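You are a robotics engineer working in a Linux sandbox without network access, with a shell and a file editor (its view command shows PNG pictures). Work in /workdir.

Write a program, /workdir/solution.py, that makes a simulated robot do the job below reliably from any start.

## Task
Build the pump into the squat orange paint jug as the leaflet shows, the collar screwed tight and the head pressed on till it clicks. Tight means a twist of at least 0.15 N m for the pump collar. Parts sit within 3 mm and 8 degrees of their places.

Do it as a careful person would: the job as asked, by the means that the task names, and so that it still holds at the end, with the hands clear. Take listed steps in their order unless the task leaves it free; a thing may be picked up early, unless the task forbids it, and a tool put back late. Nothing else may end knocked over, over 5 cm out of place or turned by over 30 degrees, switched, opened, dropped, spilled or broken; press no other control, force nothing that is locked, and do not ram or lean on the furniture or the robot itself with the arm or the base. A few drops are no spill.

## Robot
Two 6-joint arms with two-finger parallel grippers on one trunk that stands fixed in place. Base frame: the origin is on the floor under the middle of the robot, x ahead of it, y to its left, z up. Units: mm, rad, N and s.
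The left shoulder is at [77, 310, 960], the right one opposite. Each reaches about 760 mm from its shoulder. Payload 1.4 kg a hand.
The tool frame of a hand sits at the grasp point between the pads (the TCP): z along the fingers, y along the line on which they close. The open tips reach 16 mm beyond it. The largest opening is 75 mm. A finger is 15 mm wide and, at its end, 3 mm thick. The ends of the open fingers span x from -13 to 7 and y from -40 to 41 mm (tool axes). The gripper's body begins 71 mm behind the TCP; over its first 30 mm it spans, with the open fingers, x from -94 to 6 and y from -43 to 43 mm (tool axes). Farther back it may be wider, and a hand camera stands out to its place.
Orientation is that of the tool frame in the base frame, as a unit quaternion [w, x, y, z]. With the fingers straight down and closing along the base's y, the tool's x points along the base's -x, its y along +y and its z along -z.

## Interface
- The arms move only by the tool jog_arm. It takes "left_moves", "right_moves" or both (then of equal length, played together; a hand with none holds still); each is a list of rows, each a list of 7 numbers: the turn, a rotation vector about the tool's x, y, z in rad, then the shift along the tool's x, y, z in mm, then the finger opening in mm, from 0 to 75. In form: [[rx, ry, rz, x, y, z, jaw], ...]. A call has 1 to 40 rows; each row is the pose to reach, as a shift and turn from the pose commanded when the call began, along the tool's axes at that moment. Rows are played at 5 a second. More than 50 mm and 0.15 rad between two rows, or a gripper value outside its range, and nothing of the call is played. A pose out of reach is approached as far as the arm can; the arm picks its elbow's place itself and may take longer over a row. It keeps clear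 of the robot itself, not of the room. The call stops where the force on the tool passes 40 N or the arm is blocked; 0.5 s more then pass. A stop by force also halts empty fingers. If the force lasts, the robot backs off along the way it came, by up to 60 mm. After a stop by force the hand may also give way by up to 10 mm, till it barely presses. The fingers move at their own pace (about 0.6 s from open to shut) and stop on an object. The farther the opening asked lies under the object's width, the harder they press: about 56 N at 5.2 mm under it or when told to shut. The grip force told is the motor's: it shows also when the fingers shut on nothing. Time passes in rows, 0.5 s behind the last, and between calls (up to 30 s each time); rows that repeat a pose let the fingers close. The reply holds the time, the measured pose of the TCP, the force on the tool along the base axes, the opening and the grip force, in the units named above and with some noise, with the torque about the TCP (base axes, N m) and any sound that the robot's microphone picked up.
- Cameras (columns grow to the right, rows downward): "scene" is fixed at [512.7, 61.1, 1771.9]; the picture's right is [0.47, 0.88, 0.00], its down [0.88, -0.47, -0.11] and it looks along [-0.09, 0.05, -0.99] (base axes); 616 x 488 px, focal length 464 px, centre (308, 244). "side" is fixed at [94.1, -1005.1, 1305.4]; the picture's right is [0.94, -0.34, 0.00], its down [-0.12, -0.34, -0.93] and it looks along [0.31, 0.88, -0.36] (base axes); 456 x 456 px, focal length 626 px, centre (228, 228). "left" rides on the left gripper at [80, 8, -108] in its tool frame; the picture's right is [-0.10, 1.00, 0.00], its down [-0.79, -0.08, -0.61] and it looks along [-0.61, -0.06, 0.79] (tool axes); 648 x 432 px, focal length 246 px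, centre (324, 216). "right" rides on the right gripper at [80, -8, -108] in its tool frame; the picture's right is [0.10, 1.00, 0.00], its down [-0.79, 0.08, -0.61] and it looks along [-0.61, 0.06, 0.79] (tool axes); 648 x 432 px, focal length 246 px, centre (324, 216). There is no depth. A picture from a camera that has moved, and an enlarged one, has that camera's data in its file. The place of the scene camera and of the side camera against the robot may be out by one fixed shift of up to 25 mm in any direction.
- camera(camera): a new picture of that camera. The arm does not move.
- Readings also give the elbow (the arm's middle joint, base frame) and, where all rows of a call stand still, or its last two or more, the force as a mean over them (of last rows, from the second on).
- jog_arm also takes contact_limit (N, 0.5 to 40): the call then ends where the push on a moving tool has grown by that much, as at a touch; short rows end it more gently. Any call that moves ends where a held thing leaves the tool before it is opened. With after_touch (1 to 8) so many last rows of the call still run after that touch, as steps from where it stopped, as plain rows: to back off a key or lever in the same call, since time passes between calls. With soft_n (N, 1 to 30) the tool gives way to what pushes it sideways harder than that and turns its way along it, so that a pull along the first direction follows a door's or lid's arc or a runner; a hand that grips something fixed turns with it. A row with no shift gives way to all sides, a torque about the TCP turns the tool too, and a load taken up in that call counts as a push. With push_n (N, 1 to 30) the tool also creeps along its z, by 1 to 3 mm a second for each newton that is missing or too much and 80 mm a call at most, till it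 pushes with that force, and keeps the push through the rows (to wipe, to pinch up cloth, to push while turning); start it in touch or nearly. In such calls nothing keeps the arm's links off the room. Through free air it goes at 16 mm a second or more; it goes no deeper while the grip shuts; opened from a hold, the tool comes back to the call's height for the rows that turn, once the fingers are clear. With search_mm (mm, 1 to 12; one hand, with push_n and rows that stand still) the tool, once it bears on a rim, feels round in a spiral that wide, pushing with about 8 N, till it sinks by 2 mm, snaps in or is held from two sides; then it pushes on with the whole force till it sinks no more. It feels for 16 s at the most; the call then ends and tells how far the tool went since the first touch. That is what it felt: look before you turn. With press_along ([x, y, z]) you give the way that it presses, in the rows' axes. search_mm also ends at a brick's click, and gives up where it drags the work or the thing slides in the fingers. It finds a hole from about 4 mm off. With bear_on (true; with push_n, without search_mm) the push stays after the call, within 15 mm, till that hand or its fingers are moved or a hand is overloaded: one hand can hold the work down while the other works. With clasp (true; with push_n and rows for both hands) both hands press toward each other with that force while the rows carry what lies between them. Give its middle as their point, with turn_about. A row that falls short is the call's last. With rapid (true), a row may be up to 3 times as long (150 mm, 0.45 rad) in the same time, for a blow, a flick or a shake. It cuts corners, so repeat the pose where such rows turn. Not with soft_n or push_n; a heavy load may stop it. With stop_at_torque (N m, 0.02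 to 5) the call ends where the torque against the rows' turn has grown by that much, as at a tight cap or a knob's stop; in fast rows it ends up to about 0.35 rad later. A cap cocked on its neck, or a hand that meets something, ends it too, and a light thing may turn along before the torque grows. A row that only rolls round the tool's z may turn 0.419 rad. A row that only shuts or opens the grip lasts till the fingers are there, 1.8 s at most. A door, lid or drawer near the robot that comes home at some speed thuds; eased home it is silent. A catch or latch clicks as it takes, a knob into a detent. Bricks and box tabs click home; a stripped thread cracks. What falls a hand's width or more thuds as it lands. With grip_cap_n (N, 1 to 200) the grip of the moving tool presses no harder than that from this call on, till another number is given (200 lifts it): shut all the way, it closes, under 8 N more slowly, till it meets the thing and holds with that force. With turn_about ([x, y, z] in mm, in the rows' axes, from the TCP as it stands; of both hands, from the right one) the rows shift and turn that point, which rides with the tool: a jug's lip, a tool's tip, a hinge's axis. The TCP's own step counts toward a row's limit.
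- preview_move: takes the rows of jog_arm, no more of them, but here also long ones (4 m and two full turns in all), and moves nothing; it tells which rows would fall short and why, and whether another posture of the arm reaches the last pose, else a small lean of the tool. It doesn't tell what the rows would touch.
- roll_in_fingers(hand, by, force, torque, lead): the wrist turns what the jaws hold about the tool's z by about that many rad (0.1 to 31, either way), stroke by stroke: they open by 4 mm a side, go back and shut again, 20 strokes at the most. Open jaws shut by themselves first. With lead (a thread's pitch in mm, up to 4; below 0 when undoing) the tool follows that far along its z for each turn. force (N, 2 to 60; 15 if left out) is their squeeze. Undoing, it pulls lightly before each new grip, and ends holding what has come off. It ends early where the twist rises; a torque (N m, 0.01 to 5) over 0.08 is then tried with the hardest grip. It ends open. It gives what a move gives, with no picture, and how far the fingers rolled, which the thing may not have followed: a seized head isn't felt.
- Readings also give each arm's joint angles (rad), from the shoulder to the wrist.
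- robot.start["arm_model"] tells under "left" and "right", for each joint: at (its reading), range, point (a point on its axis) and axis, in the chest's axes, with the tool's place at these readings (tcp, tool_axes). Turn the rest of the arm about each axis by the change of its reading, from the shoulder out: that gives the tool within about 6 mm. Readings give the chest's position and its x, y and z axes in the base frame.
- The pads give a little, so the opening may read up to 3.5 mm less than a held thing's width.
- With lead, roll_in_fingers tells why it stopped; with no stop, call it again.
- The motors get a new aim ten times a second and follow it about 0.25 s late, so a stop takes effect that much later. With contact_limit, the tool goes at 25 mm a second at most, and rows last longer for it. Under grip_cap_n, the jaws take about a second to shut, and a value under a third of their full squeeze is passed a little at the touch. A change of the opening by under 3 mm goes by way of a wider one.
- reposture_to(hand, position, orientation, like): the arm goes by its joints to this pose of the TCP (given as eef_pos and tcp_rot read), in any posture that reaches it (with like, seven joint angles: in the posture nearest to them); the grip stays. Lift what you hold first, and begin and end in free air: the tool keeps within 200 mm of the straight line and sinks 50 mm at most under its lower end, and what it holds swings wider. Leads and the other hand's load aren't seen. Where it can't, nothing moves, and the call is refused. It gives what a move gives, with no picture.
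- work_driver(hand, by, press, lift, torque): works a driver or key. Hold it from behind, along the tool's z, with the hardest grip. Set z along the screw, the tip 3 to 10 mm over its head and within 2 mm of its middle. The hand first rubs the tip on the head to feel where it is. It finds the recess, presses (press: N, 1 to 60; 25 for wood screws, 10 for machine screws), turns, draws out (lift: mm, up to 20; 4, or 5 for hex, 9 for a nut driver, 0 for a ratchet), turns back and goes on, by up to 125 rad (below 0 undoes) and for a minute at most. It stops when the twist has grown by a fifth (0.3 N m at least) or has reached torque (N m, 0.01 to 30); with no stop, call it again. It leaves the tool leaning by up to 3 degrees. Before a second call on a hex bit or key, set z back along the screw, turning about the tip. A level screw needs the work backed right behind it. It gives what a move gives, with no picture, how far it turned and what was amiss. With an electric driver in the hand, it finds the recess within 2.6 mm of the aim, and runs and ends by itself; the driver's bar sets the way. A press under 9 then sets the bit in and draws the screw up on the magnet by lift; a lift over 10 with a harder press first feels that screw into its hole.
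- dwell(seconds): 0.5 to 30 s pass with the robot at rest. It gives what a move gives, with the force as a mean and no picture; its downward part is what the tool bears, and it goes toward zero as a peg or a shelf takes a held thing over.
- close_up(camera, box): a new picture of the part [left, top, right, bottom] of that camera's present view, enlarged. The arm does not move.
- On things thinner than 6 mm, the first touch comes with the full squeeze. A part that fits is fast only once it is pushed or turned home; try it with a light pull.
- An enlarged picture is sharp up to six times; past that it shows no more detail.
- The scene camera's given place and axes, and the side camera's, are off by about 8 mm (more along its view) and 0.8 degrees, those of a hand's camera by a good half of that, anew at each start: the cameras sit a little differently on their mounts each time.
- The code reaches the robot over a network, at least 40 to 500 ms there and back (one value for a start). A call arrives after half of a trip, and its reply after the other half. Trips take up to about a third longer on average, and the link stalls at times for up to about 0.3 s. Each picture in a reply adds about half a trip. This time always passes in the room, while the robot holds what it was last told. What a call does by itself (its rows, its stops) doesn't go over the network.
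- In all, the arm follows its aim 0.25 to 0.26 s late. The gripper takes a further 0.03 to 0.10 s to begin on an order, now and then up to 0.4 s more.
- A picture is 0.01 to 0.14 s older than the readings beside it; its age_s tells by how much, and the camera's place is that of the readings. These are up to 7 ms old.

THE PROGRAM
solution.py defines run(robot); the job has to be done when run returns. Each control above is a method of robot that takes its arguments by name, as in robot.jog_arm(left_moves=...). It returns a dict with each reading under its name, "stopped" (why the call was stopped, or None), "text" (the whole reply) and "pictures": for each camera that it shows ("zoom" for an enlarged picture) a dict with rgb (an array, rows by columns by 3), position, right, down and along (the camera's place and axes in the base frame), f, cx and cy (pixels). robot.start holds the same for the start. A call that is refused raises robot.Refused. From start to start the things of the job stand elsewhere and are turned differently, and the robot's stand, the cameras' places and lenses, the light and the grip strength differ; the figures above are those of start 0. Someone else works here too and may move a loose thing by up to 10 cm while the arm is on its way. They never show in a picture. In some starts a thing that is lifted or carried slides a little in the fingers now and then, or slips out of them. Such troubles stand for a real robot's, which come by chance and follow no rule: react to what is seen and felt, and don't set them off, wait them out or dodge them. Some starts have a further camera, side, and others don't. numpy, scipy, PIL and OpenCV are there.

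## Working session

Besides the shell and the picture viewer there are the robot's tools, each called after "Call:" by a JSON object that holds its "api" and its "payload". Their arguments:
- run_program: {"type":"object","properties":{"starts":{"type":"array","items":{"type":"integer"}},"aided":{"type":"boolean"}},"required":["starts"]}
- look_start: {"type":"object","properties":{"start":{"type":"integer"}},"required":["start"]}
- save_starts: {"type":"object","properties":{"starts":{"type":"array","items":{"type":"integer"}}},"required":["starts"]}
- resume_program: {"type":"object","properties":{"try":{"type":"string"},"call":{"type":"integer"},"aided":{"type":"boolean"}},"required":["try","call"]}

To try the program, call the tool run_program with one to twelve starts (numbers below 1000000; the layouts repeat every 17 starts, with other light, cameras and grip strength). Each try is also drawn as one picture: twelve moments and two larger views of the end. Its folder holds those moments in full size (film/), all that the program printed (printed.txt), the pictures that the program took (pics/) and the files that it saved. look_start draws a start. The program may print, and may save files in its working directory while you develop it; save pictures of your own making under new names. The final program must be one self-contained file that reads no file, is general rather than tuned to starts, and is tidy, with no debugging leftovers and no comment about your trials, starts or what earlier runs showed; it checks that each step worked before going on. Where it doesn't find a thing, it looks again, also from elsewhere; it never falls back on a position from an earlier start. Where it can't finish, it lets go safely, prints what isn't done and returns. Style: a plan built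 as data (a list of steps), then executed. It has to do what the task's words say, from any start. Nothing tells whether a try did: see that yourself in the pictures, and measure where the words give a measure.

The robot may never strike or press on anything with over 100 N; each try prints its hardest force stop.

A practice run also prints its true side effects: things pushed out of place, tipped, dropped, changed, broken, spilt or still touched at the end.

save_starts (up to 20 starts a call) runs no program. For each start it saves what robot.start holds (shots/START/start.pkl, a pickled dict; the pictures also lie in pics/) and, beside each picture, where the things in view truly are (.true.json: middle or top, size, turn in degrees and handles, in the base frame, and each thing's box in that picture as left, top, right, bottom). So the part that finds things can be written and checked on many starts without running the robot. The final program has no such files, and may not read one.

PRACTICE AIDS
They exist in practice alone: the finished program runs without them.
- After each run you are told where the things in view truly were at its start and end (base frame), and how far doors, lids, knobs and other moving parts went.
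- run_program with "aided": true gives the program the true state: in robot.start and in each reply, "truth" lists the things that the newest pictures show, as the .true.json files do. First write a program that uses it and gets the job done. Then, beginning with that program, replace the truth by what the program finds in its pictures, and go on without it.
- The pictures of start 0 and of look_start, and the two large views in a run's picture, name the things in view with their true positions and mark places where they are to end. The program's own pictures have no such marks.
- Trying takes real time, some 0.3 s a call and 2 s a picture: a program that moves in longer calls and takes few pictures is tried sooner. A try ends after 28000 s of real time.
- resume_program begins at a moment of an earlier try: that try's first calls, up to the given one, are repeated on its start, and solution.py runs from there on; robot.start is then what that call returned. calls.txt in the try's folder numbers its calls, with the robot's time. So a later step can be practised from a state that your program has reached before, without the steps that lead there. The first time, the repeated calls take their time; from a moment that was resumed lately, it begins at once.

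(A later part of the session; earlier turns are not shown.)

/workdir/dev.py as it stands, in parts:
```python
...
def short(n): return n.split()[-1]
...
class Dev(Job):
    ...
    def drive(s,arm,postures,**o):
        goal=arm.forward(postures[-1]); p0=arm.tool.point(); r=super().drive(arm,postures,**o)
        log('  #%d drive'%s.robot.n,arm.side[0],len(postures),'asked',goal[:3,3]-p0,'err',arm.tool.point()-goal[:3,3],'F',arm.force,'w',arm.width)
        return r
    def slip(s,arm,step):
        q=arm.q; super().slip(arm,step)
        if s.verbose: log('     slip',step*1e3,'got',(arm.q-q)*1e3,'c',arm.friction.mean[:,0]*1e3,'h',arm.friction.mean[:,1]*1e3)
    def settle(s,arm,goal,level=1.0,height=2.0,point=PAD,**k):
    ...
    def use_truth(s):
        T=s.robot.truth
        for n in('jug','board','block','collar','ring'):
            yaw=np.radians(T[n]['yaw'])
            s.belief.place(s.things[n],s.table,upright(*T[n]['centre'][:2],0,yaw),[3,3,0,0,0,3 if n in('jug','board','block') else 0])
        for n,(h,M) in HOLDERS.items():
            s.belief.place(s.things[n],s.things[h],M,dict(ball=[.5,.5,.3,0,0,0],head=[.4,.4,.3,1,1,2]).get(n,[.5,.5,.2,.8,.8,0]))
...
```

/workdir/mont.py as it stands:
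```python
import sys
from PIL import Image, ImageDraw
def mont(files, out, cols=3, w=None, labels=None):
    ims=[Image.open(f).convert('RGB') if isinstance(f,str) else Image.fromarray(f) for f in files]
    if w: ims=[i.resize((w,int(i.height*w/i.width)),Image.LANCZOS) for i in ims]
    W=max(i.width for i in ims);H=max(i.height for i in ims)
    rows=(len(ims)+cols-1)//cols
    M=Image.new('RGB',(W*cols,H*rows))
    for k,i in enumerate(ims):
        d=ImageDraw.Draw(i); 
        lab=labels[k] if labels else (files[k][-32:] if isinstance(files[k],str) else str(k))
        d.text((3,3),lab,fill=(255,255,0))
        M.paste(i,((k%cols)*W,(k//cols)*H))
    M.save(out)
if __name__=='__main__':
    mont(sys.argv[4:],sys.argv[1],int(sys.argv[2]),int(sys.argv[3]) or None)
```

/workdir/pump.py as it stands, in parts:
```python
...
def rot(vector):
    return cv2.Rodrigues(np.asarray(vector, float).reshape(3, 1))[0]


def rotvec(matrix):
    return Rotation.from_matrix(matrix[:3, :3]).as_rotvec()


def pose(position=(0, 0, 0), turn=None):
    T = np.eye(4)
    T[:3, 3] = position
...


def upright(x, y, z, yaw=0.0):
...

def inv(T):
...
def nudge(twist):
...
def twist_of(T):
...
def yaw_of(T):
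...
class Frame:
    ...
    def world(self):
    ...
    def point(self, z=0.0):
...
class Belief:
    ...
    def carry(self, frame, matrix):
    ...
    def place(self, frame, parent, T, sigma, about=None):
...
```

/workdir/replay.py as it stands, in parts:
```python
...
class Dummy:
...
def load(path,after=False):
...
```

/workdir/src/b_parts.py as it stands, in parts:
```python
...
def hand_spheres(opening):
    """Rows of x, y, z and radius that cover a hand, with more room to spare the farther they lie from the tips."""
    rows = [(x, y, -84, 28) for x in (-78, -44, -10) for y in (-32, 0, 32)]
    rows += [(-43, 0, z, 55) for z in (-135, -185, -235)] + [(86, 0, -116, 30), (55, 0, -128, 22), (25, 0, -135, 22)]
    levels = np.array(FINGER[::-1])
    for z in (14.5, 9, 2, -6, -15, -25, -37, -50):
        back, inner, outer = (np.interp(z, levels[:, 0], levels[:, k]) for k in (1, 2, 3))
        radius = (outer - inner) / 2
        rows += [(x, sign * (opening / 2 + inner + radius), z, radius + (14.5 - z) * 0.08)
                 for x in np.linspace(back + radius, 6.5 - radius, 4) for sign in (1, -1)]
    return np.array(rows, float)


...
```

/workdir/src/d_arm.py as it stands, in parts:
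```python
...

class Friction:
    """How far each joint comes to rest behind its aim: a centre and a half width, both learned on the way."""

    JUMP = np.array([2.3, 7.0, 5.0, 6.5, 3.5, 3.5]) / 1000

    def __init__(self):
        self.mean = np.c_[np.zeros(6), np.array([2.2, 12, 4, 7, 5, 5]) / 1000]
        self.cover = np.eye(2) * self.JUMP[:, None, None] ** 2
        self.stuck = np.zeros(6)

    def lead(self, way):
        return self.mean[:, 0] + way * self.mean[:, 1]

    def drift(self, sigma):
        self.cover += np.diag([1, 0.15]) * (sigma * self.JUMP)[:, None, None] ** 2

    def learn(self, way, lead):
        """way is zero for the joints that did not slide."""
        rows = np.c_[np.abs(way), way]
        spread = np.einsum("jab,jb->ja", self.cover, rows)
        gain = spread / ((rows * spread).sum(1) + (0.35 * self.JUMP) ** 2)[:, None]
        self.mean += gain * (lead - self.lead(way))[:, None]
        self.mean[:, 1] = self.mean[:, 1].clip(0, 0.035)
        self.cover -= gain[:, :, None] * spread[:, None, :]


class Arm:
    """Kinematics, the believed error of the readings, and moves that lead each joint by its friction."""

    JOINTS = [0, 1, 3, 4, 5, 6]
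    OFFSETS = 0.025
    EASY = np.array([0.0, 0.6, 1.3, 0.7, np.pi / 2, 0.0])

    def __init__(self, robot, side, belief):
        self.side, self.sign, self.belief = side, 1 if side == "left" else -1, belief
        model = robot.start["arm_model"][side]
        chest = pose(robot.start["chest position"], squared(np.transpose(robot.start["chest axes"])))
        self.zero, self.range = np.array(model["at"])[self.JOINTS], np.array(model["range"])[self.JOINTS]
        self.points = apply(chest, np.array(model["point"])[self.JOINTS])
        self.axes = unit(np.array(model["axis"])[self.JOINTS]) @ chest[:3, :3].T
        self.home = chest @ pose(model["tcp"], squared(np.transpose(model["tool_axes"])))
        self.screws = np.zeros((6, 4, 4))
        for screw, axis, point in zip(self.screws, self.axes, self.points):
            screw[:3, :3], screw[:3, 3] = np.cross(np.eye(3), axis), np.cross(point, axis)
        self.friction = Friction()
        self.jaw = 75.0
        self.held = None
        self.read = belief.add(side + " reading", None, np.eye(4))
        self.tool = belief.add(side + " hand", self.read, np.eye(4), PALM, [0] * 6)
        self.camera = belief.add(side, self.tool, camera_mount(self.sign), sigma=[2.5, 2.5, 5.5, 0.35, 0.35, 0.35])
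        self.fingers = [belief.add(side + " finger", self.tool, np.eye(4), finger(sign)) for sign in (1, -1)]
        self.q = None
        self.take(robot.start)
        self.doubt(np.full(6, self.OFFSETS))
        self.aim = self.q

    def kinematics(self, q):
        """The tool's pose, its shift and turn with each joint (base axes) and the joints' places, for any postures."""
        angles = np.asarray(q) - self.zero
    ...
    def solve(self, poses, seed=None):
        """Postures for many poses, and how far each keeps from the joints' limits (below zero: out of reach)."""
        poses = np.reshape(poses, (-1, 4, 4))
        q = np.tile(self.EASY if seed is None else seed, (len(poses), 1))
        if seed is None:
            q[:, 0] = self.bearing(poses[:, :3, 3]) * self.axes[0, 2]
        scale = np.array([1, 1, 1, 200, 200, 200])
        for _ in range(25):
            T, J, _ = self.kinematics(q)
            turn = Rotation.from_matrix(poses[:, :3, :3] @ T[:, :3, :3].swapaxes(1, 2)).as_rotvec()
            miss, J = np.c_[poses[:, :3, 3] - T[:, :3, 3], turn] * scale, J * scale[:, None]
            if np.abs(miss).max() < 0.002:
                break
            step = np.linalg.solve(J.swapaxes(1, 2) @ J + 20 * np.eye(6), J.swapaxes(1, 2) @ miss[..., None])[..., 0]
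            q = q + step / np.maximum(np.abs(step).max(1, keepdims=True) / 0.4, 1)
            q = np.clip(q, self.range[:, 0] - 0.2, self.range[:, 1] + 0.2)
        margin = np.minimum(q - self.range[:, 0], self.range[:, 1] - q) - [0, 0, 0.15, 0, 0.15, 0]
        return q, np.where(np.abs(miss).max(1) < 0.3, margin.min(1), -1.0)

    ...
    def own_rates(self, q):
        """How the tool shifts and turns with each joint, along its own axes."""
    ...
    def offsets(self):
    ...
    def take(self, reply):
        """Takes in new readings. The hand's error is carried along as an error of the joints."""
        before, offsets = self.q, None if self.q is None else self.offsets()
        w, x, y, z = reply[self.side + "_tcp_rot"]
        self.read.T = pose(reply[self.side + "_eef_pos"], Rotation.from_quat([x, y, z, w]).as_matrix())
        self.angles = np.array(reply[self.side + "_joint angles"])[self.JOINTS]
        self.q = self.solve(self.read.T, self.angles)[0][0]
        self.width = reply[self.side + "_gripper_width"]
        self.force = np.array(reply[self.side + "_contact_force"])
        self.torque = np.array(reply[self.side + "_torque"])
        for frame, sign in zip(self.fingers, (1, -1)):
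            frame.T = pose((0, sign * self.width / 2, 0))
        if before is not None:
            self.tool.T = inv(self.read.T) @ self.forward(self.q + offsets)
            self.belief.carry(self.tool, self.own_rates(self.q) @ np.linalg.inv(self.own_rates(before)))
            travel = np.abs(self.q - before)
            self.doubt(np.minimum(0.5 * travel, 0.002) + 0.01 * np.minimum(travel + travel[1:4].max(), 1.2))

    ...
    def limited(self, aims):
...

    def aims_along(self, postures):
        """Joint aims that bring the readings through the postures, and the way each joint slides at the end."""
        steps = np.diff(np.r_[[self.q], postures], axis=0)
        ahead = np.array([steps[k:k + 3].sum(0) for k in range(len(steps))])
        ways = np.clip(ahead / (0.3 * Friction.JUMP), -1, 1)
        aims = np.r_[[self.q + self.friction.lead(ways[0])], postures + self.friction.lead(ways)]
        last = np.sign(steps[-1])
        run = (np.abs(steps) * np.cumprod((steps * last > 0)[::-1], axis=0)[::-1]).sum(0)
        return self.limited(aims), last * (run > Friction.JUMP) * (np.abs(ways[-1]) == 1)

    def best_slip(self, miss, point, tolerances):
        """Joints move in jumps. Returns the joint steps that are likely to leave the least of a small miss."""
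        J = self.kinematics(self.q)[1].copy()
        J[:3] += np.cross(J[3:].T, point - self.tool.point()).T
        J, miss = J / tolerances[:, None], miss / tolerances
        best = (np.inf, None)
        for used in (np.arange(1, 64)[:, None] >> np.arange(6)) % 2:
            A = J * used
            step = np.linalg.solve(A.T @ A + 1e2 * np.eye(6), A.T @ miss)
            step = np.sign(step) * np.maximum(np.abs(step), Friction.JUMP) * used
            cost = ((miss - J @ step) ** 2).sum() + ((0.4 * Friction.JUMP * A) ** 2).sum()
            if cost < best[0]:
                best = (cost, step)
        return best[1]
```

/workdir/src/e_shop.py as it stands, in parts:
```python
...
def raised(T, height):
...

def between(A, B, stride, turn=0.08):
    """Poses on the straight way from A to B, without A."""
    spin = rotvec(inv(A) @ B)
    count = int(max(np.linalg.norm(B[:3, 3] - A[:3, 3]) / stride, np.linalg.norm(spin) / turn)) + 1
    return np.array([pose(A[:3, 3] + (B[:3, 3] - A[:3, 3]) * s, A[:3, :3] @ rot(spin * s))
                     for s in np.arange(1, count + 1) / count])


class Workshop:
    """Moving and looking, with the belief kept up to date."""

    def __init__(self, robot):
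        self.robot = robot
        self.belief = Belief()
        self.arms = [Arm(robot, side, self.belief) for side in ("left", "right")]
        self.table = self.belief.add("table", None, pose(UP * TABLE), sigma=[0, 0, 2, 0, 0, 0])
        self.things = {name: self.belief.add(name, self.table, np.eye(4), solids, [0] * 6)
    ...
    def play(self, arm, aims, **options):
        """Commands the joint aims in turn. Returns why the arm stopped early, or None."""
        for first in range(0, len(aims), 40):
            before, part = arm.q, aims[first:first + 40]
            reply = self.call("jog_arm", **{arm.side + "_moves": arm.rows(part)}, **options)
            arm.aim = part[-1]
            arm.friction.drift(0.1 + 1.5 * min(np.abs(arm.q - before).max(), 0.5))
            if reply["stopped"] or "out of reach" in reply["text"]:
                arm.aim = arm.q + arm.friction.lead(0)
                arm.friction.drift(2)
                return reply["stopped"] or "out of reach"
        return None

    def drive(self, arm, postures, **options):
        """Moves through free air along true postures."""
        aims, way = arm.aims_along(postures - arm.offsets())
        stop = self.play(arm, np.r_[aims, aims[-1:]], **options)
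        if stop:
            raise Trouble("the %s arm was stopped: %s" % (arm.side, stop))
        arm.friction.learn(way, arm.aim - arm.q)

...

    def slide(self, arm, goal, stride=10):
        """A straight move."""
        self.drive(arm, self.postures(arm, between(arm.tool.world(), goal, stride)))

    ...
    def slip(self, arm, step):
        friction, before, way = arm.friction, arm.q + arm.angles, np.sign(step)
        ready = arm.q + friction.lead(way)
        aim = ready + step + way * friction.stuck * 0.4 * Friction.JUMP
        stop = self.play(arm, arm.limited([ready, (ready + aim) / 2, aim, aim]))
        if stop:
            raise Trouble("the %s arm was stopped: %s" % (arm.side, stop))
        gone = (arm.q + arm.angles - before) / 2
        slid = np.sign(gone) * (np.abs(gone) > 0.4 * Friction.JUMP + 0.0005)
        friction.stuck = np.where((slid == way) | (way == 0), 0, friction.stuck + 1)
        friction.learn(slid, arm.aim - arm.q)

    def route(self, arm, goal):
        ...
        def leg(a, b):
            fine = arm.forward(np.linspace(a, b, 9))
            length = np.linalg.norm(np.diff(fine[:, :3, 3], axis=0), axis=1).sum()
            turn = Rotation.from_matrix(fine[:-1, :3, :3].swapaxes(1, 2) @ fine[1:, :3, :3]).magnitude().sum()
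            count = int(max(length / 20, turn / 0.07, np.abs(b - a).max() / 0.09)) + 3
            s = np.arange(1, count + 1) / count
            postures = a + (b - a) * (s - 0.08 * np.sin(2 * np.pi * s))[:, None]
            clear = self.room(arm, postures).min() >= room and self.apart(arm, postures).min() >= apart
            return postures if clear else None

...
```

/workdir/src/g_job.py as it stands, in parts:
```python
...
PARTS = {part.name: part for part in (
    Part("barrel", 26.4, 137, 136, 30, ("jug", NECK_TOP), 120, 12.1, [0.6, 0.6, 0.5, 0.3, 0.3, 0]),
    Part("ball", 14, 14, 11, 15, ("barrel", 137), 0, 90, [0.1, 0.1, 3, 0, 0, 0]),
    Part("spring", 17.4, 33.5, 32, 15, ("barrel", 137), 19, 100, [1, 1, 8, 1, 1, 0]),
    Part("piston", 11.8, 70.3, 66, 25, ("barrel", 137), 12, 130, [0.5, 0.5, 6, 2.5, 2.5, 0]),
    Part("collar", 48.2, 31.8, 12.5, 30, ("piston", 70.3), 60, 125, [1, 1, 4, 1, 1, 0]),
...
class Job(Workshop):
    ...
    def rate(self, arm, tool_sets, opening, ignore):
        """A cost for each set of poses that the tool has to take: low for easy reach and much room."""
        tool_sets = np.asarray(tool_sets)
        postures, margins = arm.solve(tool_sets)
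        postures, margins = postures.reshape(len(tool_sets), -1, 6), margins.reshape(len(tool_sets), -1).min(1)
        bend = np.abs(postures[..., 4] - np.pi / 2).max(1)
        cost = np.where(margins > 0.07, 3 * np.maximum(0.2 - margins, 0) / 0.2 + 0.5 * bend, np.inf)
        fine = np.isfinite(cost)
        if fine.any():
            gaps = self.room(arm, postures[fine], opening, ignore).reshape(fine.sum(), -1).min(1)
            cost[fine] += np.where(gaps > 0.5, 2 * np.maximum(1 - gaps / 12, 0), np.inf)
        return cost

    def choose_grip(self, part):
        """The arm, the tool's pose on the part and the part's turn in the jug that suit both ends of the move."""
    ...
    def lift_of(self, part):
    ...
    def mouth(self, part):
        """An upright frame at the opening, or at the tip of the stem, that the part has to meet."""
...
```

```bash
cd /workdir; d=$(ls -d runs/* | tail -1); cut -c1-170 $d/dev.log
```

```text
===== barrel left lean 59.99999999999999 spin -29.999999999999996
  #1 drive l 21 asked [170.   66.7 -65.2] err [0.9 1.8 2.5] F [ 1.7 -0.9 -0.3] w 56.0
p000 #2 left f245 1.3s dtool [-3.7  0.8 -4.8] jug:156/0.95 barrel:199/0.88 spring:8/0.98 board:72/0.89 block:8/0.97 leftF:64/0.99
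  #3 drive l 3 asked [ -1.3  -2.8 -26.5] err [-0.4 -0.  -1.2] F [-0.1  1.2  1.2] w 40.2
  #3 settle l True calls 1 from [ 1.2  2.4 26.4] left [-0.4 -0.1 -1.2] tol 2 2.5
p001 #4 left f698 1.3s dtool [1.3 2.2 0.6] barrel:483/0.91 leftF:117/0.93
  #5 drive l 2 asked [-1.2 -2.1 -9.8] err [-0.9 -0.2 -1.6] F [ 0.8 -1.   1. ] w 40.2
  #5 settle l True calls 1 from [1.2 2.1 9.8] left [-0.9 -0.2 -1.6] tol 1.5 2.5
p002 #6 left f906 1.5s dtool [ 0.4 -0.  -0.1] barrel:421/0.92 leftF:154/0.91
  #7 settle l True calls 1 from [-0.5 -0.2  3.3] left [ 0.4 -0.4  0.4] tol 1.0 1.0
  #9 drive l 17 asked [ -0.   0. 100.] err [-2.8  0.7 -4.9] F [ 0.3 -0.2 -2.3] w 25.8
p003 #10 left f780 1.4s dtool [-0.1 -0.  -0.1] barrel:421/0.93 leftF:84/0.95
STATE barrel world [476.1 199.3 847.2] in jug [-287.5   26.6  106.9] tilt 0.7 truth [478.0, 197.0, 915.0] 1 [846.0, 984.0] -70.0 jug [601.0, -59.0, 807.0] -59.0
  #11 drive l 18 asked [ 125.6 -255.8   49.4] err [-1.5  1.4  3.1] F [-2.9  2.3 -1.2] w 25.8
  #12 drive r 19 asked [207.7 -39.7 -65.7] err [-0.5  0.5 -1.6] F [-5.4  0.6 -1. ] w 74.9
p004 #13 right f245 1.2s dtool [-1.4 -0.6 -0.7] jug:155/0.96 barrel:70/0.97 ball:12/0.93 spring:29/0.94 piston:38/0.99 collar:96/0.98 head:11/0.98 board:162/0.98 rightF:6
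p005 #14 left f245 0.2s dtool [-0.7  0.1  0.2] barrel:201/0.97 leftF:59/0.98
p006 #15 right f774 0.4s dtool [ 0.   0.5 -0.2] jug:221/0.96 barrel:203/0.97 rightF:165/0.96
STATE barrel world [601.3 -57.3 895.4] in jug [ -1.3   1.4 156. ] tilt 2.0 truth [600.0, -61.0, 965.0] 0 [896.0, 1034.0] -90.0 jug [601.0, -59.0, 807.0] -59.0
  #16 drive l 2 asked [ -4.4  -4.8 -11.6] err [ 0.8 -0.6 -9.4] F [ 4.7 -1.9  1.6] w 25.8
  #18 settle l True calls 3 from [ 0.5  1.8 11.6] left [ 0.3 -2.1  2. ] tol 3 4
  #19 drive l 6 asked [ -0.9   1.3 -57. ] err [ 0.2 -1.1 -4. ] F [ 0.4 -1.2  1. ] w 25.8
  #20 settle l True calls 1 from [-0.3 -0.6  6.4] left [ 0.1 -0.7  0.2] tol 1.2 2.5
p007 #21 right f1473 1.0s dtool [ 0.3  0.3 -0.5] jug:363/0.96 barrel:216/0.97
p008 #22 left f1001 1.0s dtool [-1.  -1.5  0.3] jug:452/0.86 barrel:249/0.87
  #25 settle l True calls 3 from [-3.4 -4.4  0.1] left [ 0.5 -0.4  0. ] tol 1.2 2.5
p009 #26 right f1473 1.0s dtool [0.2 0.3 0. ] jug:369/0.97 barrel:216/0.97
p010 #27 left f991 0.9s dtool [-0.6 -0.9  0.3] jug:465/0.91 barrel:251/0.87
  #28 settle l True calls 1 from [-0.7 -2.5  0.2] left [-0.7  0.8 -1.6] tol 1.2 2.5
p011 #29 right f1473 0.9s dtool [-0.   0.2 -0.2] jug:366/0.97 barrel:214/0.96
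p012 #30 left f1001 1.2s dtool [ 0.  -0.1  0.2] jug:456/0.92 barrel:253/0.87
STATE barrel world [600.  -57.  816.5] in jug [-1.7  0.5 77.5] tilt 0.6 truth [601.0, -58.0, 886.0] 1 [817.0, 955.0] -88.0 jug [601.0, -59.0, 807.0] -59.0
  #31 drive l 11 asked [  0.1  -0.3 -63.1] err [-0.   0.  -0.2] F [-0.4 -0.6  1.1] w 25.8
p013 #32 right f1473 1.0s dtool [ 0.6 -0.1  0.1] jug:248/0.95 barrel:263/0.93 leftF:142/0.67
STATE barrel world [599.7 -59.4 754.3] in jug [-0.1 -0.9 15.3] tilt 0.5 truth [601.0, -58.0, 823.0] 0 [754.0, 892.0] -88.0 jug [601.0, -59.0, 807.0] -59.0
  #34 drive l 4 asked [-0.  0. 30.] err [ 0.8 -0.5 -2.2] F [-0.1  0.2 -1. ] w 35.0
p014 #35 right f1384 0.9s dtool [ 0.1  0.4 -0.7] jug:126/0.98 barrel:366/0.88 rightF:56/0.89
p015 #36 left f695 0.9s dtool [ 1.5  0.9 -2.2] jug:119/0.86 barrel:391/0.87 leftF:116/0.98
STATE barrel world [600.5 -58.7 750.7] in jug [-0.3  0.2 12. ] tilt 0.2 truth [601.0, -59.0, 820.0] 0 [752.0, 889.0] -89.0 jug [601.0, -59.0, 807.0] -59.0
SAVED barrel at call 36
===== ball left lean 45.0 spin -29.999999999999996
  #37 drive l 21 asked [-146.5  166.6 -104.5] err [ 1.3 -2.2  3.1] F [ 1.  -1.4 -1.8] w 44.2
p016 #38 left f245 1.0s dtool [0.7 2.4 2.3] jug:94/0.96 ball:17/0.86 spring:47/0.88 piston:108/0.95 collar:122/0.91 head:76/0.83 board:384/0.94 block:57/0.94 leftF:64/0.9
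  #39 drive l 4 asked [ -2.   -1.  -34.8] err [-0.7 -0.  -2.1] F [ 0.5 -1.1  1.7] w 28.3
  #39 settle l True calls 1 from [ 2.1  1.  34.9] left [-0.7 -0.  -2.1] tol 2 2.5
p017 #40 left f720 1.0s dtool [ 1.3  1.7 -0.2] jug:99/0.87 ball:52/0.90 spring:72/0.67 board:209/0.84 leftF:119/0.97
  #41 drive l 2 asked [  0.2  -2.1 -10.9] err [ 0.5  2.1 -0.3] F [-0.4  0.3  1.2] w 28.3
  #42 settle l True calls 2 from [-0.2  2.1 10.9] left [-0.5  0.5 -0.1] tol 1.5 2.5
p018 #43 left f920 1.3s dtool [-0.2  0.6 -0.6] jug:56/0.80 ball:67/0.89 spring:52/0.64 board:144/0.72 leftF:154/0.95
  #44 settle l True calls 1 from [-0.8  1.1  4.5] left [ 0.1  0.4 -0.7] tol 1.0 1.0
  #46 drive l 7 asked [-0.  0. 40.] err [-0.4  1.1  0. ] F [-0.1  0.4 -2.4] w 12.7
p019 #47 left f791 1.0s dtool [ 0.2 -0.5  0.5] jug:138/0.87 ball:45/0.97 spring:151/0.79 board:101/0.98 leftF:137/0.96
STATE ball world [454.7 109.2 791.6] in jug [-220.1  -37.3   54. ] tilt 0.5 truth [454.0, 109.0, 801.0] 4 [793.0, 808.0] -160.0 jug [601.0, -59.0, 807.0] -59.0
  #48 drive r 19 asked [-210.9 -219.7   48.4] err [0.9 0.3 2.6] F [0.8 0.5 1.4] w 74.9
  #49 drive l 29 asked [ 146.8 -166.1  116.2] err [1.  1.1 0.5] F [-4.4  2.6 -0.6] w 12.7
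  #50 drive r 18 asked [208.2 219.1 -33.5] err [-0.4 -2.1 -1.1] F [-3.4 -0.7 -0.6] w 74.9
p020 #51 right f245 1.1s dtool [-1.8 -3.4  1. ] jug:112/0.96 barrel:57/0.94 ball:6/0.98 spring:29/0.89 piston:38/1.00 collar:95/0.99 board:163/0.98 leftF:14/0.94 rightF:6
p021 #52 left f245 0.9s dtool [ 0.1 -2.6 -0.4] jug:70/0.96 barrel:120/0.81 ball:14/0.91 head:95/0.92 block:36/0.94 leftF:60/0.98
p022 #53 right f1294 1.0s dtool [ 0.3  0.2 -0.6] jug:144/0.97 barrel:312/0.86 ball:23/0.71 leftF:78/0.98 rightF:63/0.94
STATE ball world [599.3 -59.9 907.1] in jug [ -0.6  -2.2 169.7] tilt 0.3 truth [598.0, -59.0, 917.0] 5 [910.0, 925.0] -178.0 jug [601.0, -59.0, 807.0] -59.0
  #54 drive l 2 asked [  2.3   0.6 -16.2] err [-1.   0.6 -7.4] F [ 4.6 -3.8  1. ] w 12.7
  #56 drive l 2 asked [ -1.6   2.6 -17.6] err [ 0.1 -0.2 -5.7] F [ 4.4 -3.   0.4] w 12.7
  #59 settle l True calls 6 from [-2.3 -0.5 16.2] left [ 0.2 -0.5 -1.3] tol 0.8999999999999999 2.5
p023 #60 right f1473 1.0s dtool [0.5 1.  0.2] jug:179/0.94 barrel:331/0.81 ball:22/0.76 leftF:91/1.00
p024 #61 left f1068 0.9s dtool [-0.3 -0.8  0.4] jug:129/0.70 barrel:485/0.61 ball:61/0.98 leftF:114/0.95
STATE ball world [600.5 -59.8 889.8] in jug [  0.2  -1.  152.5] tilt 0.5 truth [599.0, -61.0, 899.0] 4 [892.0, 907.0] -178.0 jug [601.0, -59.0, 807.0] -59.0
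  #62 drive l 1 asked [ 0.8  0.6 -3.5] err [-1.1 -0.2 -0. ] F [ 6.  -4.   0.8] w 12.7
p025 #63 right f1473 1.0s dtool [0.6 0.7 0. ] jug:176/0.96 barrel:306/0.83 ball:20/0.85 leftF:93/1.00
STATE ball world [600.1 -59.3 885.5] in jug [ -0.3  -1.1 148.2] tilt 0.3 truth [599.0, -61.0, 895.0] 4 [888.0, 903.0] -179.0 jug [601.0, -59.0, 807.0] -59.0
  #65 drive l 4 asked [-0.1  0.1 29.9] err [-0.7 -0.   2.5] F [-0.8  0.4  0.3] w 22.8
p026 #66 right f1414 1.0s dtool [-0.5  0.3 -0.6] jug:137/0.67 barrel:344/0.85
p027 #67 left f721 1.0s dtool [-0.5 -2.3 -0.8] jug:127/0.63 barrel:360/0.82 leftF:75/0.96
STATE ball world [601.8 -59.5 827.3] in jug [ 0.  0. 90.] tilt 0.0 truth [602.0, -59.0, 821.0] 49 [810.0, 833.0] 166.0 jug [601.0, -59.0, 807.0] -59.0
SAVED ball at call 67
===== spring left lean 50.0 spin -59.99999999999999
  #68 drive l 25 asked [ -94.9  185.1 -106.2] err [ 7.4 -5.7 -2.7] F [-0.6 -0.2  1.3] w 47.7
p028 #69 left f245 1.0s dtool [11.2 -5.3  4.9] jug:154/0.95 barrel:39/0.86 spring:70/0.88 piston:52/0.96 board:302/0.94 leftF:64/0.99
  #70 drive l 4 asked [-18.7  10.8 -31.2] err [ 0.  -0.6 -1.9] F [ 1.2 -0.1  1. ] w 33.3
  #70 settle l True calls 1 from [ 18.7 -10.8  31.2] left [ 0.  -0.6 -1.9] tol 2 2.5
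p029 #71 left f712 1.0s dtool [ 0.2  1.1 -0.2] spring:180/0.71 board:213/0.96 leftF:118/0.98
  #75 settle l True calls 4 from [0.4 0.6 8.8] left [ 0.7 -0.1  0.8] tol 1.5 2.5
p030 #76 left f904 1.0s dtool [-0.2 -0.4 -0.6] spring:230/0.65 board:76/0.97 leftF:147/0.93
  #79 settle l True calls 3 from [ 0.5 -0.6  5.1] left [-0.3  0.3  0.6] tol 1.0 1.0
  #81 drive l 7 asked [-0.  0. 40.] err [1.4 0.4 1.2] F [-0.8  0.4 -2.2] w 18.7
p031 #82 left f797 0.9s dtool [0.1 0.  0. ] spring:202/0.70 leftF:118/0.91
STATE spring world [509.8 125.7 790.6] in jug [-206.2   18.4   53.2] tilt 1.9 truth [507.0, 127.0, 809.0] 1 [792.0, 827.0] -160.0 jug [601.0, -59.0, 807.0] -59.0
  #83 drive l 21 asked [  93.7 -180.5  117.8] err [1.  2.8 1.1] F [-5.   3.6 -1.1] w 18.7
  #84 drive r 5 asked [-20.4  20.    0. ] err [-0.6 -0.6 -2.6] F [ 3.1 -0.6  0.8] w 74.9
p032 #85 right f245 1.1s dtool [-1.7 -2.  -0.9] jug:116/0.94 barrel:58/0.95 spring:19/0.92 piston:39/1.00 collar:104/0.96 board:181/0.99 leftF:15/0.99 rightF:68/1.00
p033 #86 left f245 0.9s dtool [-10.3 -10.4   2. ] jug:54/0.96 barrel:123/0.83 spring:62/0.85 head:81/0.88 block:32/0.97 leftF:62/0.98
p034 #87 right f1263 1.3s dtool [ 0.   0.5 -0.2] jug:90/0.68 barrel:309/0.86 spring:100/0.83 leftF:56/0.94 rightF:92/0.89
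STATE spring world [599.5 -55.  909. ] in jug [ -5.5   0.3 171.1] tilt 1.0 truth [600.0, -54.0, 928.0] 1 [910.0, 945.0] 152.0 jug [601.0, -59.0, 807.0] -59.0
  #88 drive l 2 asked [  2.2  -4.4 -17.8] err [-0.5  1.1 -4.3] F [0.6 0.3 0.7] w 18.7
  #89 settle l True calls 2 from [-2.6  5.  17.6] left [-0.2  0.4 -2.1] tol 0.72 2.5
p035 #90 right f1473 1.1s dtool [-0.3 -0.1 -0.3] jug:183/0.76 barrel:291/0.82 spring:113/0.80 leftF:51/0.99
p036 #91 left f1082 1.3s dtool [ 0.  -0.3  0.1] jug:128/0.76 barrel:412/0.58 spring:164/0.55 leftF:28/0.75
  #93 settle l True calls 2 from [-1.2 -1.  -2.7] left [ 0.3 -0.2  0.2] tol 0.72 2.5
p037 #94 right f1473 1.4s dtool [-0.2  0.2 -0.5] jug:183/0.79 barrel:305/0.81 spring:114/0.82 leftF:44/0.97
p038 #95 left f1071 1.1s dtool [-0.  -0.3  0.4] jug:127/0.78 barrel:447/0.56 spring:154/0.60 leftF:17/0.79
STATE spring world [602.1 -60.8 891.8] in jug [  0.7  -0.2 153.7] tilt 0.5 truth [603.0, -59.0, 910.0] 1 [893.0, 927.0] 151.0 jug [601.0, -59.0, 807.0] -59.0
  #96 drive l 4 asked [  0.1   0.1 -23.6] err [ 6.9 -5.5 17.9] F [ 3.1 -2.4  3.8] w 18.3
p039 #97 right f1473 1.4s dtool [0.5 0.2 0.3] jug:176/0.91 barrel:294/0.45 spring:114/0.54 leftF:63/0.96
STATE spring world [611.1 -66.5 888.3] in jug [ 10.3   4.5 150.2] tilt 3.3 truth [608.0, -62.0, 907.0] 10 [888.0, 925.0] 142.0 jug [601.0, -59.0, 807.0] -59.0
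  #98 jog_arm None ["left hand out of reach, approached as far as the arm can: row 1 (row 1: the arm can't take that pose from this posture; short by 0.0 mm and 0.07 rad)
  #99 drive l 4 asked [-0.  0. 30.] err [ -6.7   5.6 -26.7] F [-0.6 -0.3 -1.4] w 26.4
p040 #100 right f1421 0.3s dtool [-0.2  0.5 -0.2] jug:131/0.71 barrel:347/0.82 rightF:40/0.93
p041 #101 left f701 1.1s dtool [ 1.8 -2.7 -3.1] jug:122/0.77 barrel:389/0.76 leftF:95/0.91
STATE spring world [602.1 -60.1 838. ] in jug [ -0.  -0. 100.] tilt 0.0 truth [602.0, -59.0, 848.0] 0 [831.0, 865.0] 148.0 jug [601.0, -59.0, 807.0] -59.0
SAVED spring at call 101
===== piston left lean 50.0 spin -20.000000000000004
  #102 drive l 19 asked [-174.5  238.4  -58.5] err [10.3 -2.8 -4.1] F [ 3.2 -1.7 -0.3] w 42.1
p042 #103 left f245 1.3s dtool [ 4.3 -0.2  1.7] jug:99/0.96 barrel:28/0.79 piston:86/0.93 collar:95/0.92 ring:14/0.87 head:60/0.81 board:288/0.94 block:63/0.91 leftF:64/0
  #104 drive l 4 asked [-15.1   2.2 -27.1] err [  5.   0. -12.] F [-0.6  0.2 -0.1] w 27.1
  #105 drive l 2 asked [-5. -0. 12.] err [-4.8  0.  -7.7] F [-0.4  0.1 -1.2] w 27.0
  #107 drive l 2 asked [-9.5  2.8 -9.6] err [-3.  -0.2 -2.4] F [0.1 0.7 0.9] w 27.3
  #108 settle l True calls 5 from [15.4 -2.5 27.5] left [ 1.2 -1.   1.3] tol 2 2.5
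p043 #109 left f701 1.1s dtool [1.3 1.1 0.1] jug:149/0.90 piston:155/0.93 board:374/0.91 leftF:103/0.88
  #110 drive l 2 asked [ -2.3  -0.2 -14.9] err [ 2.5 -0.6 -0. ] F [0.8 0.1 1.4] w 26.4
  #112 settle l True calls 3 from [ 2.4  0.2 15. ] left [-0.7  0.1 -2.3] tol 1.5 2.5
p044 #113 left f914 1.4s dtool [ 0.9  0.6 -0.2] jug:114/0.85 piston:160/0.93 board:307/0.92 leftF:161/0.94
  #121 settle l False calls 8 from [0.1 0.7 2.4] left [-1.1  0.3 -2.2] tol 1.0 1.0
  #123 drive l 7 asked [-0.  0. 40.] err [-7.8  3.  -0.9] F [-0.4  0.1 -1.1] w 10.9
p045 #124 left f812 1.0s dtool [ 0.9 -0.9 -0.3] jug:140/0.90 piston:230/0.89 board:409/0.92 leftF:90/0.96
STATE piston world [423.5 179.9 788.2] in jug [-298.1  -28.6   50.5] tilt 0.6 truth [420.0, 181.0, 825.0] 1 [790.0, 860.0] -160.0 jug [601.0, -59.0, 807.0] -59.0
  #125 drive r 18 asked [-187.5 -236.    35.3] err [0.2 0.5 1.1] F [ 1.6 -0.6  0.9] w 74.9
  #126 drive l 30 asked [ 178.3 -238.9  119.9] err [-33.7  22.3  41.3] F [-3.3  1.7 -1.2] w 10.9
  #127 drive r 18 asked [209.6 218.2 -32. ] err [ 0.4  0.7 -0.6] F [-2.6  0.5 -0.1] w 74.9
p046 #128 right f245 0.9s dtool [-2.3 -1.2  2.2] jug:115/0.95 barrel:58/0.89 piston:44/0.98 collar:98/0.98 board:171/0.97 leftF:6/0.94 rightF:68/0.99
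p047 #129 left f245 0.8s dtool [-4.2 -7.2  0.8] jug:34/0.91 barrel:101/0.78 piston:89/0.91 leftF:57/0.98
p048 #130 right f1248 0.9s dtool [-0.2  0.1 -0.1] barrel:216/0.87 piston:153/0.80 rightF:86/0.88
STATE piston world [565.  -36.6 952.9] in jug [-39.6 -19.5 214.6] tilt 1.4 truth [564.0, -38.0, 989.0] 2 [954.0, 1025.0] -168.0 jug [601.0, -59.0, 807.0] -59.0
  #131 drive l 8 asked [ 39.  -24.3 -60.9] err [-17.4   9.8  -2.3] F [-1.6  1.9 -0.2] w 10.9
  #132 drive l 3 asked [17.4 -9.8  2.3] err [-19.3  11.5 -17.3] F [-4.   1.6  2.5] w 10.9
  #133 drive l 3 asked [ 19.3 -11.5  17.3] err [-15.9   9.3 -18.7] F [-3.   1.7  8.8] w 10.8
  #134 drive l 3 asked [15.9 -9.3 18.7] err [ -8.    4.8 -21.2] F [-2.3  1.5 11.4] w 11.0
  #135 jog_arm stopped in row 5 (left hand): the force on the tool passed its limit at 40 N (the readings are from after the stop); the commanded pose is now the measured
```

```bash
cd /workdir; grep '#98\|#135' runs/014*/dev.log | cut -c1-600; python3 - <<'E'
from replay import *
np.set_printoptions(precision=0)
for t in('barrel','ball','spring'):
    J,n,_=pickle.load(open('runs/014_start2/state_%s.pkl'%t,'rb'))
    for a in J.arms: print(t,a.side,'q',a.q*1e3,'q-ang',(a.q-a.angles)*1e3,'off',a.offsets()*1e3,'aim',(a.aim-a.q)*1e3,'c',a.friction.mean[:,0]*1e3,'h',a.friction.mean[:,1]*1e3)
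for n in (0,2,5,8,12,15,16,18,21,24,27,28,30,33,36,38,39,41):
    J,v,d=load('runs/014_start2/p%03d.pkl'%n,1);a=J.arms[0];q=a.solve(a.read.T)[0][0];print(n,q*1e3,(a.solve(a.tool.world(),q)[0][0]-q)*1e3,a.tool.point()-a.read.point())
E
```

```text
  #98 jog_arm None ["left hand out of reach, approached as far as the arm can: row 1 (row 1: the arm can't take that pose from this posture; short by 0.0 mm and 0.07 rad)"]
  #135 jog_arm stopped in row 5 (left hand): the force on the tool passed its limit at 40 N (the readings are from after the stop); the commanded pose is now the measured one ['stops so far: 1, the hardest at 40 N', 'stopped in row 5 (left hand): the force on the tool passed its limit at 40 N (the readings are from after the stop); the commanded pose is now the measured one']
barrel left q [ 620.  799. 1239.   39. 1701.   89.] q-ang [ 0.  0.  2. -1.  1.  2.] off [-14.  11.  10.  -5. -48. -39.] aim [ -2. -20.  -6.   4.  -8.  -1.] c [-1. -3.  1. -7. -7. -0.] h [ 1. 16.  6.  8.  3.  5.]
barrel right q [ 169.  463. 1482.  734. 1161. -671.] q-ang [ 1. -0.  2. -1. -0.  1.] off [ 13.   9. -11.  14.  23. -31.] aim [-2.  6.  1. -6. -6. -6.] c [-1. -2.  0.  0. -1. -4.] h [ 3. 11.  4.  7.  5.  7.]
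ball left q [ 616. 1171.  303.  846. 1670.   94.] q-ang [ 2. -0. -1.  1.  1.  0.] off [-13. -11.  53. -18. -34. -25.] aim [ -3.  55. -88.  47.  -6.  -1.] c [ -2.  27. -57.  29.  -4.  -1.] h [ 2. 18. 14. 10.  4.  1.]
ball right q [ 157.  441. 1453.  772. 1138. -652.] q-ang [ 0. -1. -1.  1.  0.  1.] off [ 10.   9.  -6.   8.  27. -29.] aim [ 2. 10. -4. -6. -9. -3.] c [-1.  2.  1. -1. -2.  3.] h [4. 9. 7. 7. 6. 4.]
spring left q [ 576.  879. 1000.  290. 1508.  -52.] q-ang [ 0. -1.  0. -0.  2.  0.] off [ -9.   8.  16.  -6. -27. -27.] aim [   3.   74. -214.  183.    2.   -1.] c [  0.   2. -91.  94.   0.  -1.] h [ 1. 15. 35. 35.  4.  1.]
spring right q [ 234.  343. 1611.  639. 1255. -412.] q-ang [ 0. -1. -0.  0.  0.  0.] off [  9.  -3.  20. -16.  28. -32.] aim [  3. -10.   5. -11.   4.  10.] c [-0. -1.  1. -3. -2.  5.] h [ 4. 11.  7.  8.  6.  5.]
0 [ 255.   10. 2322. -237. 1631.   33.] [ -9.  -2.  14.  -1. -30. -19.] [-4.  1. -5.]
2 [ 291.  105. 2422. -443. 1700.   75.] [-14.   1.  10.  -0. -27. -18.] [-2.  3. -4.]
5 [ 622.  795.  783.  508. 1686.   80.] [-27.   9.   3.   8. -45. -16.] [ 5.  9. -8.]
8 [ 644.  764. 1151.  163. 1721.   58.] [-19.   6.  10.   4. -44. -25.] [  2.   6. -10.]
12 [ 624.  765. 1154.  164. 1716.   88.] [-13.   9.   3.  12. -39. -32.] [  0.   4. -10.]
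15 [ 621.  799. 1240.   39. 1702.   89.] [-14.  11.  10.  -5. -48. -39.] [  0.   3. -11.]
16 [ 538.  388. 2205. -235. 1858.  301.] [-14.   4.  10.   2. -30. -31.] [-3.  5. -6.]
18 [ 547.  540. 2220. -378. 1855.  290.] [-22.   6.  15. -10. -35. -28.] [-2.  7. -6.]
21 [ 621. 1109.  480.  744. 1679.   95.] [-16.   5.  16.  -0. -32. -28.] [  2.   7. -10.]
24 [ 617. 1105.  558.  672. 1674.   95.] [-14.   2.  21.   4. -29. -27.] [ -0.   7. -10.]
27 [ 616. 1166.  313.  841. 1671.   95.] [-13.  -9.  50. -16. -34. -25.] [ -0.   4. -11.]
28 [ 522.  557. 1886.  -56. 2105.  520.] [-12.  13.  -4.   4. -30. -33.] [ 0.  3. -7.]
30 [ 522.  601. 2037. -263. 2101.  521.] [-14.  15.  -6.   7. -32. -31.] [-0.  4. -7.]
33 [ 581.  936.  768.  547. 1531.  -42.] [-12.   1.  19.   3. -24. -24.] [-0.  6. -9.]
36 [ 578.  940.  849.  448. 1502.  -59.] [-10.  -5.  30.  -3. -25. -25.] [-2.  5. -9.]
38 [ 577.  932.  859.  438. 1506.  -54.] [ -9.  -5.  31.  -4. -26. -27.] [-2.  5. -9.]
39 [ 579.  934.  910.  335. 1511.  -53.] [-10.  -7.  28.  -0. -25. -25.] [-2.  6. -8.]
41 [ 577.  878. 1002.  290. 1508.  -51.] [ -9.   8.  16.  -6. -27. -27.] [ -1.   3. -11.]
```

```bash
cd /workdir; python3 - <<'E'
s=open('src/d_arm.py').read()
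a=s.index('class Friction:');b=s.index('class Arm:')
s=s[:a]+'''class Friction:
    """How far the joints come to rest behind their aims, learned on the way.

    The unknowns are a centre and a half width for each joint, and the shift and turn by which the commanded pose
    differs from the program's account of it.
    """

    JUMP = np.array([2.3, 7.0, 5.0, 6.5, 3.5, 3.5]) / 1000
    HALF = np.array([2.2, 13.0, 5.0, 7.0, 5.0, 5.0]) / 1000

    def __init__(self):
        self.mean = np.r_[np.zeros(6), self.HALF, np.zeros(6)]
        self.cover = np.diag(np.r_[0.5 * self.JUMP, 0.5 * self.JUMP, np.zeros(6)] ** 2)
        self.stuck = np.zeros(6)
        self.origin = np.zeros(3)

    def restart(self, origin, shift, turn):
        self.origin, self.mean[12:], self.cover[12:, :], self.cover[:, 12:] = origin, 0, 0, 0
        self.cover[12:, 12:] = np.diag(np.repeat([shift, turn], 3) ** 2)

    def rates(self, way, kinematics):
        T, J, _ = kinematics
        lever = np.eye(6)
        lever[:3, 3:] = np.cross(T[:3, 3] - self.origin, np.eye(3))
        return np.c_[np.eye(6), np.diag(way), np.linalg.solve(J, lever)]

    def lead(self, way, kinematics):
        return self.rates(way, kinematics) @ self.mean

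    def drift(self, travel):
        """Friction and sag change with the posture."""
        keep = np.r_[np.full(12, np.exp(-0.4 * travel - 0.004)), np.ones(6)]
        usual = np.r_[np.zeros(6), self.HALF, self.mean[12:]]
        self.mean = usual + keep * (self.mean - usual)
        fresh = np.r_[0.5 * self.JUMP, 0.4 * self.JUMP, np.zeros(6)] ** 2 * (1 - keep ** 2)
        self.cover = self.cover * np.outer(keep, keep) + np.diag(fresh + np.r_[[0] * 12, [0.1 * travel] * 3, [0] * 3])

    def learn(self, way, lead, kinematics):
        """way is zero for the joints that did not slide."""
        rates = self.rates(way, kinematics)[way != 0]
        miss = lead[way != 0] - rates @ self.mean
        spread = rates @ self.cover @ rates.T + np.diag((0.35 * self.JUMP[way != 0]) ** 2)
        spread += np.diag(np.maximum(miss ** 2 / 6 - np.diag(spread), 0))
        gain = self.cover @ rates.T @ np.linalg.inv(spread)
        self.mean = self.mean + gain @ miss
        self.cover = self.cover - gain @ spread @ gain.T


'''+s[b:]
s=s.replace('''        self.aim = self.q

''','''        self.aim = self.q
        self.friction.restart(self.read.point(), 1.5, 0.007)

''')
s=s.replace('''        before, offsets = self.q, None if self.q is None else self.offsets()
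''','''        before = self.q
''')
a=s.index('            self.tool.T = inv(self.read.T) @ self.forward');b=s.index('            travel = np.abs(self.q - before)')
s=s[:a]+'''            was = self.own_rates(before)
            blame = was.T @ np.linalg.inv(was @ was.T + np.diag(np.repeat([1.5, 0.003], 3) / self.OFFSETS) ** 2)
            change = np.eye(6) + (self.own_rates(self.q) - was) @ blame
            self.tool.T = nudge(change @ twist_of(self.tool.T))
            self.belief.carry(self.tool, change)
'''+s[b:]
a=s.index('    def aims_along');b=s.index('    def best_slip')
s=s[:a]+'''    def led(self, posture, way):
        """The aim that leaves the joints at a posture when they slide the given way."""
        return posture + self.friction.lead(way, self.kinematics(posture))

    def aims_along(self, postures):
        """Joint aims that bring the readings through the postures, and the way each joint slides at the end."""
        steps = np.diff(np.r_[[self.q], postures], axis=0)
        aims, way = [], np.zeros(6)
        for k, posture in enumerate(postures):
            ahead = steps[k:k + 4].sum(0)
            way = np.where(np.abs(ahead) > 0.25 * Friction.JUMP, np.sign(ahead), way)
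            if k == 0:
                aims.append(self.led(self.q, 0.8 * way))
            aims.append(self.led(posture, way))
        run = (np.abs(steps) * np.cumprod((steps * way > 0)[::-1], axis=0)[::-1]).sum(0)
        return self.limited(aims), way * (run > Friction.JUMP)

'''+s[b:]
s=s.replace("- [0, 0, 0.15, 0, 0.15, 0]","- [0, 0, 0.3, 0, 0.15, 0]")
open('src/d_arm.py','w').write(s)

s=open('src/e_shop.py').read()
a=s.index('def between(');b=s.index('class Workshop')
s=s[:a]+'''def eased(strides):
    """Shares of a way that is so many strides long, in steps that grow at its start and shrink toward its end."""
    count = int(strides + 3.5)
    k = np.arange(count)
    steps = np.minimum(np.minimum((k + 1) / 2, 0.7 ** (4 - count + k).clip(0)), 1)
    return np.cumsum(steps) / steps.sum()


def between(A, B, stride):
    """Poses on the straight way from A to B, without A."""
    shift, spin = B[:3, 3] - A[:3, 3], rotvec(inv(A) @ B)
    shares = eased(max(np.linalg.norm(shift) / stride, np.linalg.norm(spin) / 0.07))
    return np.array([pose(A[:3, 3] + shift * s, A[:3, :3] @ rot(spin * s)) for s in shares])


'''+s[b:]
s=s.replace('''            arm.friction.drift(0.1 + 1.5 * min(np.abs(arm.q - before).max(), 0.5))
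            if reply["stopped"] or "out of reach" in reply["text"]:
                arm.aim = arm.q + arm.friction.lead(0)
                arm.friction.drift(2)
                return reply["stopped"] or "out of reach"
''','''            arm.friction.drift(np.abs(arm.q - before).max())
            if reply["stopped"] or "out of reach" in reply["text"]:
                arm.aim = arm.q
                arm.friction.restart(arm.read.point(), *((1, 0.003) if reply["stopped"] else (6, 0.02)))
                return reply["stopped"] or "out of reach"
''')
s=s.replace("arm.friction.learn(way, arm.aim - arm.q)","arm.friction.learn(way, arm.aim - arm.q, arm.kinematics(arm.q))")
s=s.replace("friction.learn(slid, arm.aim - arm.q)","friction.learn(slid, arm.aim - arm.q, arm.kinematics(arm.q))")
s=s.replace("ready = arm.q + friction.lead(way)","ready = arm.led(arm.q, way)")
s=s.replace("def slide(self, arm, goal, stride=10):","def slide(self, arm, goal, stride=6):")
s=s.replace('''            count = int(max(length / 20, turn / 0.07, np.abs(b - a).max() / 0.09)) + 3
            s = np.arange(1, count + 1) / count
            postures = a + (b - a) * (s - 0.08 * np.sin(2 * np.pi * s))[:, None]
''','''            postures = a + (b - a) * eased(max(length / 20, turn / 0.07, np.abs(b - a).max() / 0.09))[:, None]
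''')
open('src/e_shop.py','w').write(s)
s=open('src/g_job.py').read()
s=s.replace('''        cost = np.where(margins > 0.07, 3 * np.maximum(0.2 - margins, 0) / 0.2 + 0.5 * bend, np.inf)
''','''        stretch = np.maximum(1.1 - postures[..., 2].min(1), 0)
        cost = np.where(margins > 0.07, 15 * np.maximum(0.2 - margins, 0) + 0.5 * bend + 12 * stretch ** 2, np.inf)
''')
open('src/g_job.py','w').write(s)
s=open('src/b_parts.py').read()
s=s.replace("[(86, 0, -116, 30), (55, 0, -128, 22), (25, 0, -135, 22)]","[(86, 0, -116, 25), (55, 0, -128, 18), (25, 0, -135, 18)]")
open('src/b_parts.py','w').write(s)
s=open('dev.py').read()
s=s.replace("'c',arm.friction.mean[:,0]*1e3,'h',arm.friction.mean[:,1]*1e3","'c,h',arm.friction.mean[:12]*1e3,'e',arm.friction.mean[12:]*[1,1,1,1e3,1e3,1e3]")
s=s.replace("'F',arm.force,'w',arm.width)","'F',arm.force,'w',arm.width,'q3 %.1f'%arm.q[2])")
open('dev.py','w').write(s)
E
python3 build.py; cat > t10.py <<'E'
from replay import *
import json
for n in range(17):
    J=Dev.__new__(Dev); R=Dummy(n); Job.__init__(J,R); R.truth={}
    for f in glob.glob('shots/%d/pics/*.true.json'%n):
        for t in json.load(open(f))['things']: R.truth[short(t['name'])]=t
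    try: J.use_truth()
    except KeyError as e: print(n,'missing',e); continue
    out=[]
    for name,P in PARTS.items():
        try:
            arm,grip,spin=J.choose_grip(P); th=J.things[name]
            Ts=[raised(th.world()@grip,z) for z in(0,J.lift_of(P))]+[J.mouth(P)@upright(0,0,z,yaw_of(inv(J.mouth(P))@th.world())+spin)@grip for z in(22,-P.depth)]
            q,m=arm.solve(Ts)
            out.append('%s%s%d q%.1f/%.1f'%(name[:3],arm.side[0].upper(),round(np.degrees(np.arccos(-grip[2,2]))),q[:2,2].min(),q[2:,2].min()))
        except Trouble as e: out.append(name+' NONE')
        J.belief.place(J.things[name],J.things['jug'],upright(0,0,P.seat),P.play)
    print(n,' | '.join(out),flush=True)
E
grep -n "spin" src/g_job.py | head -20
```

```text
27:    def grip_pose(self, part, spin, lean):
29:        return pose(UP * part.grip, leaning(spin, lean)) @ pose(-PAD)
48:        spins = np.radians(np.arange(0, 360, 10))
52:                grips = np.array([self.grip_pose(part, spin, lean) for spin in spins])
59:                    taking[np.abs(wrap(spins - np.pi / 2)) > np.radians(45)] = np.inf
60:                    costs = taking[:, None] + putting + 3 * np.abs(wrap(spins[:, None] - spins))
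67:                    best = (cost, arm, grips[take], spins[put] - spins[take])
147:    def over(self, part, arm, height, spin):
149:        return self.mouth(part) @ upright(0, 0, height, spin) @ inv(arm.held.T)
154:    def line_up(self, part, arm, spin, level, within):
157:            self.settle(arm, self.over(part, arm, 4.5 - level, spin), 0.6 * within, 2.5, apply(arm.held.T, UP * level))
164:    def bring(self, part, arm, spin):
166:        column = [self.over(part, arm, z, spin) for z in np.linspace(22, -part.depth, 3)]
```

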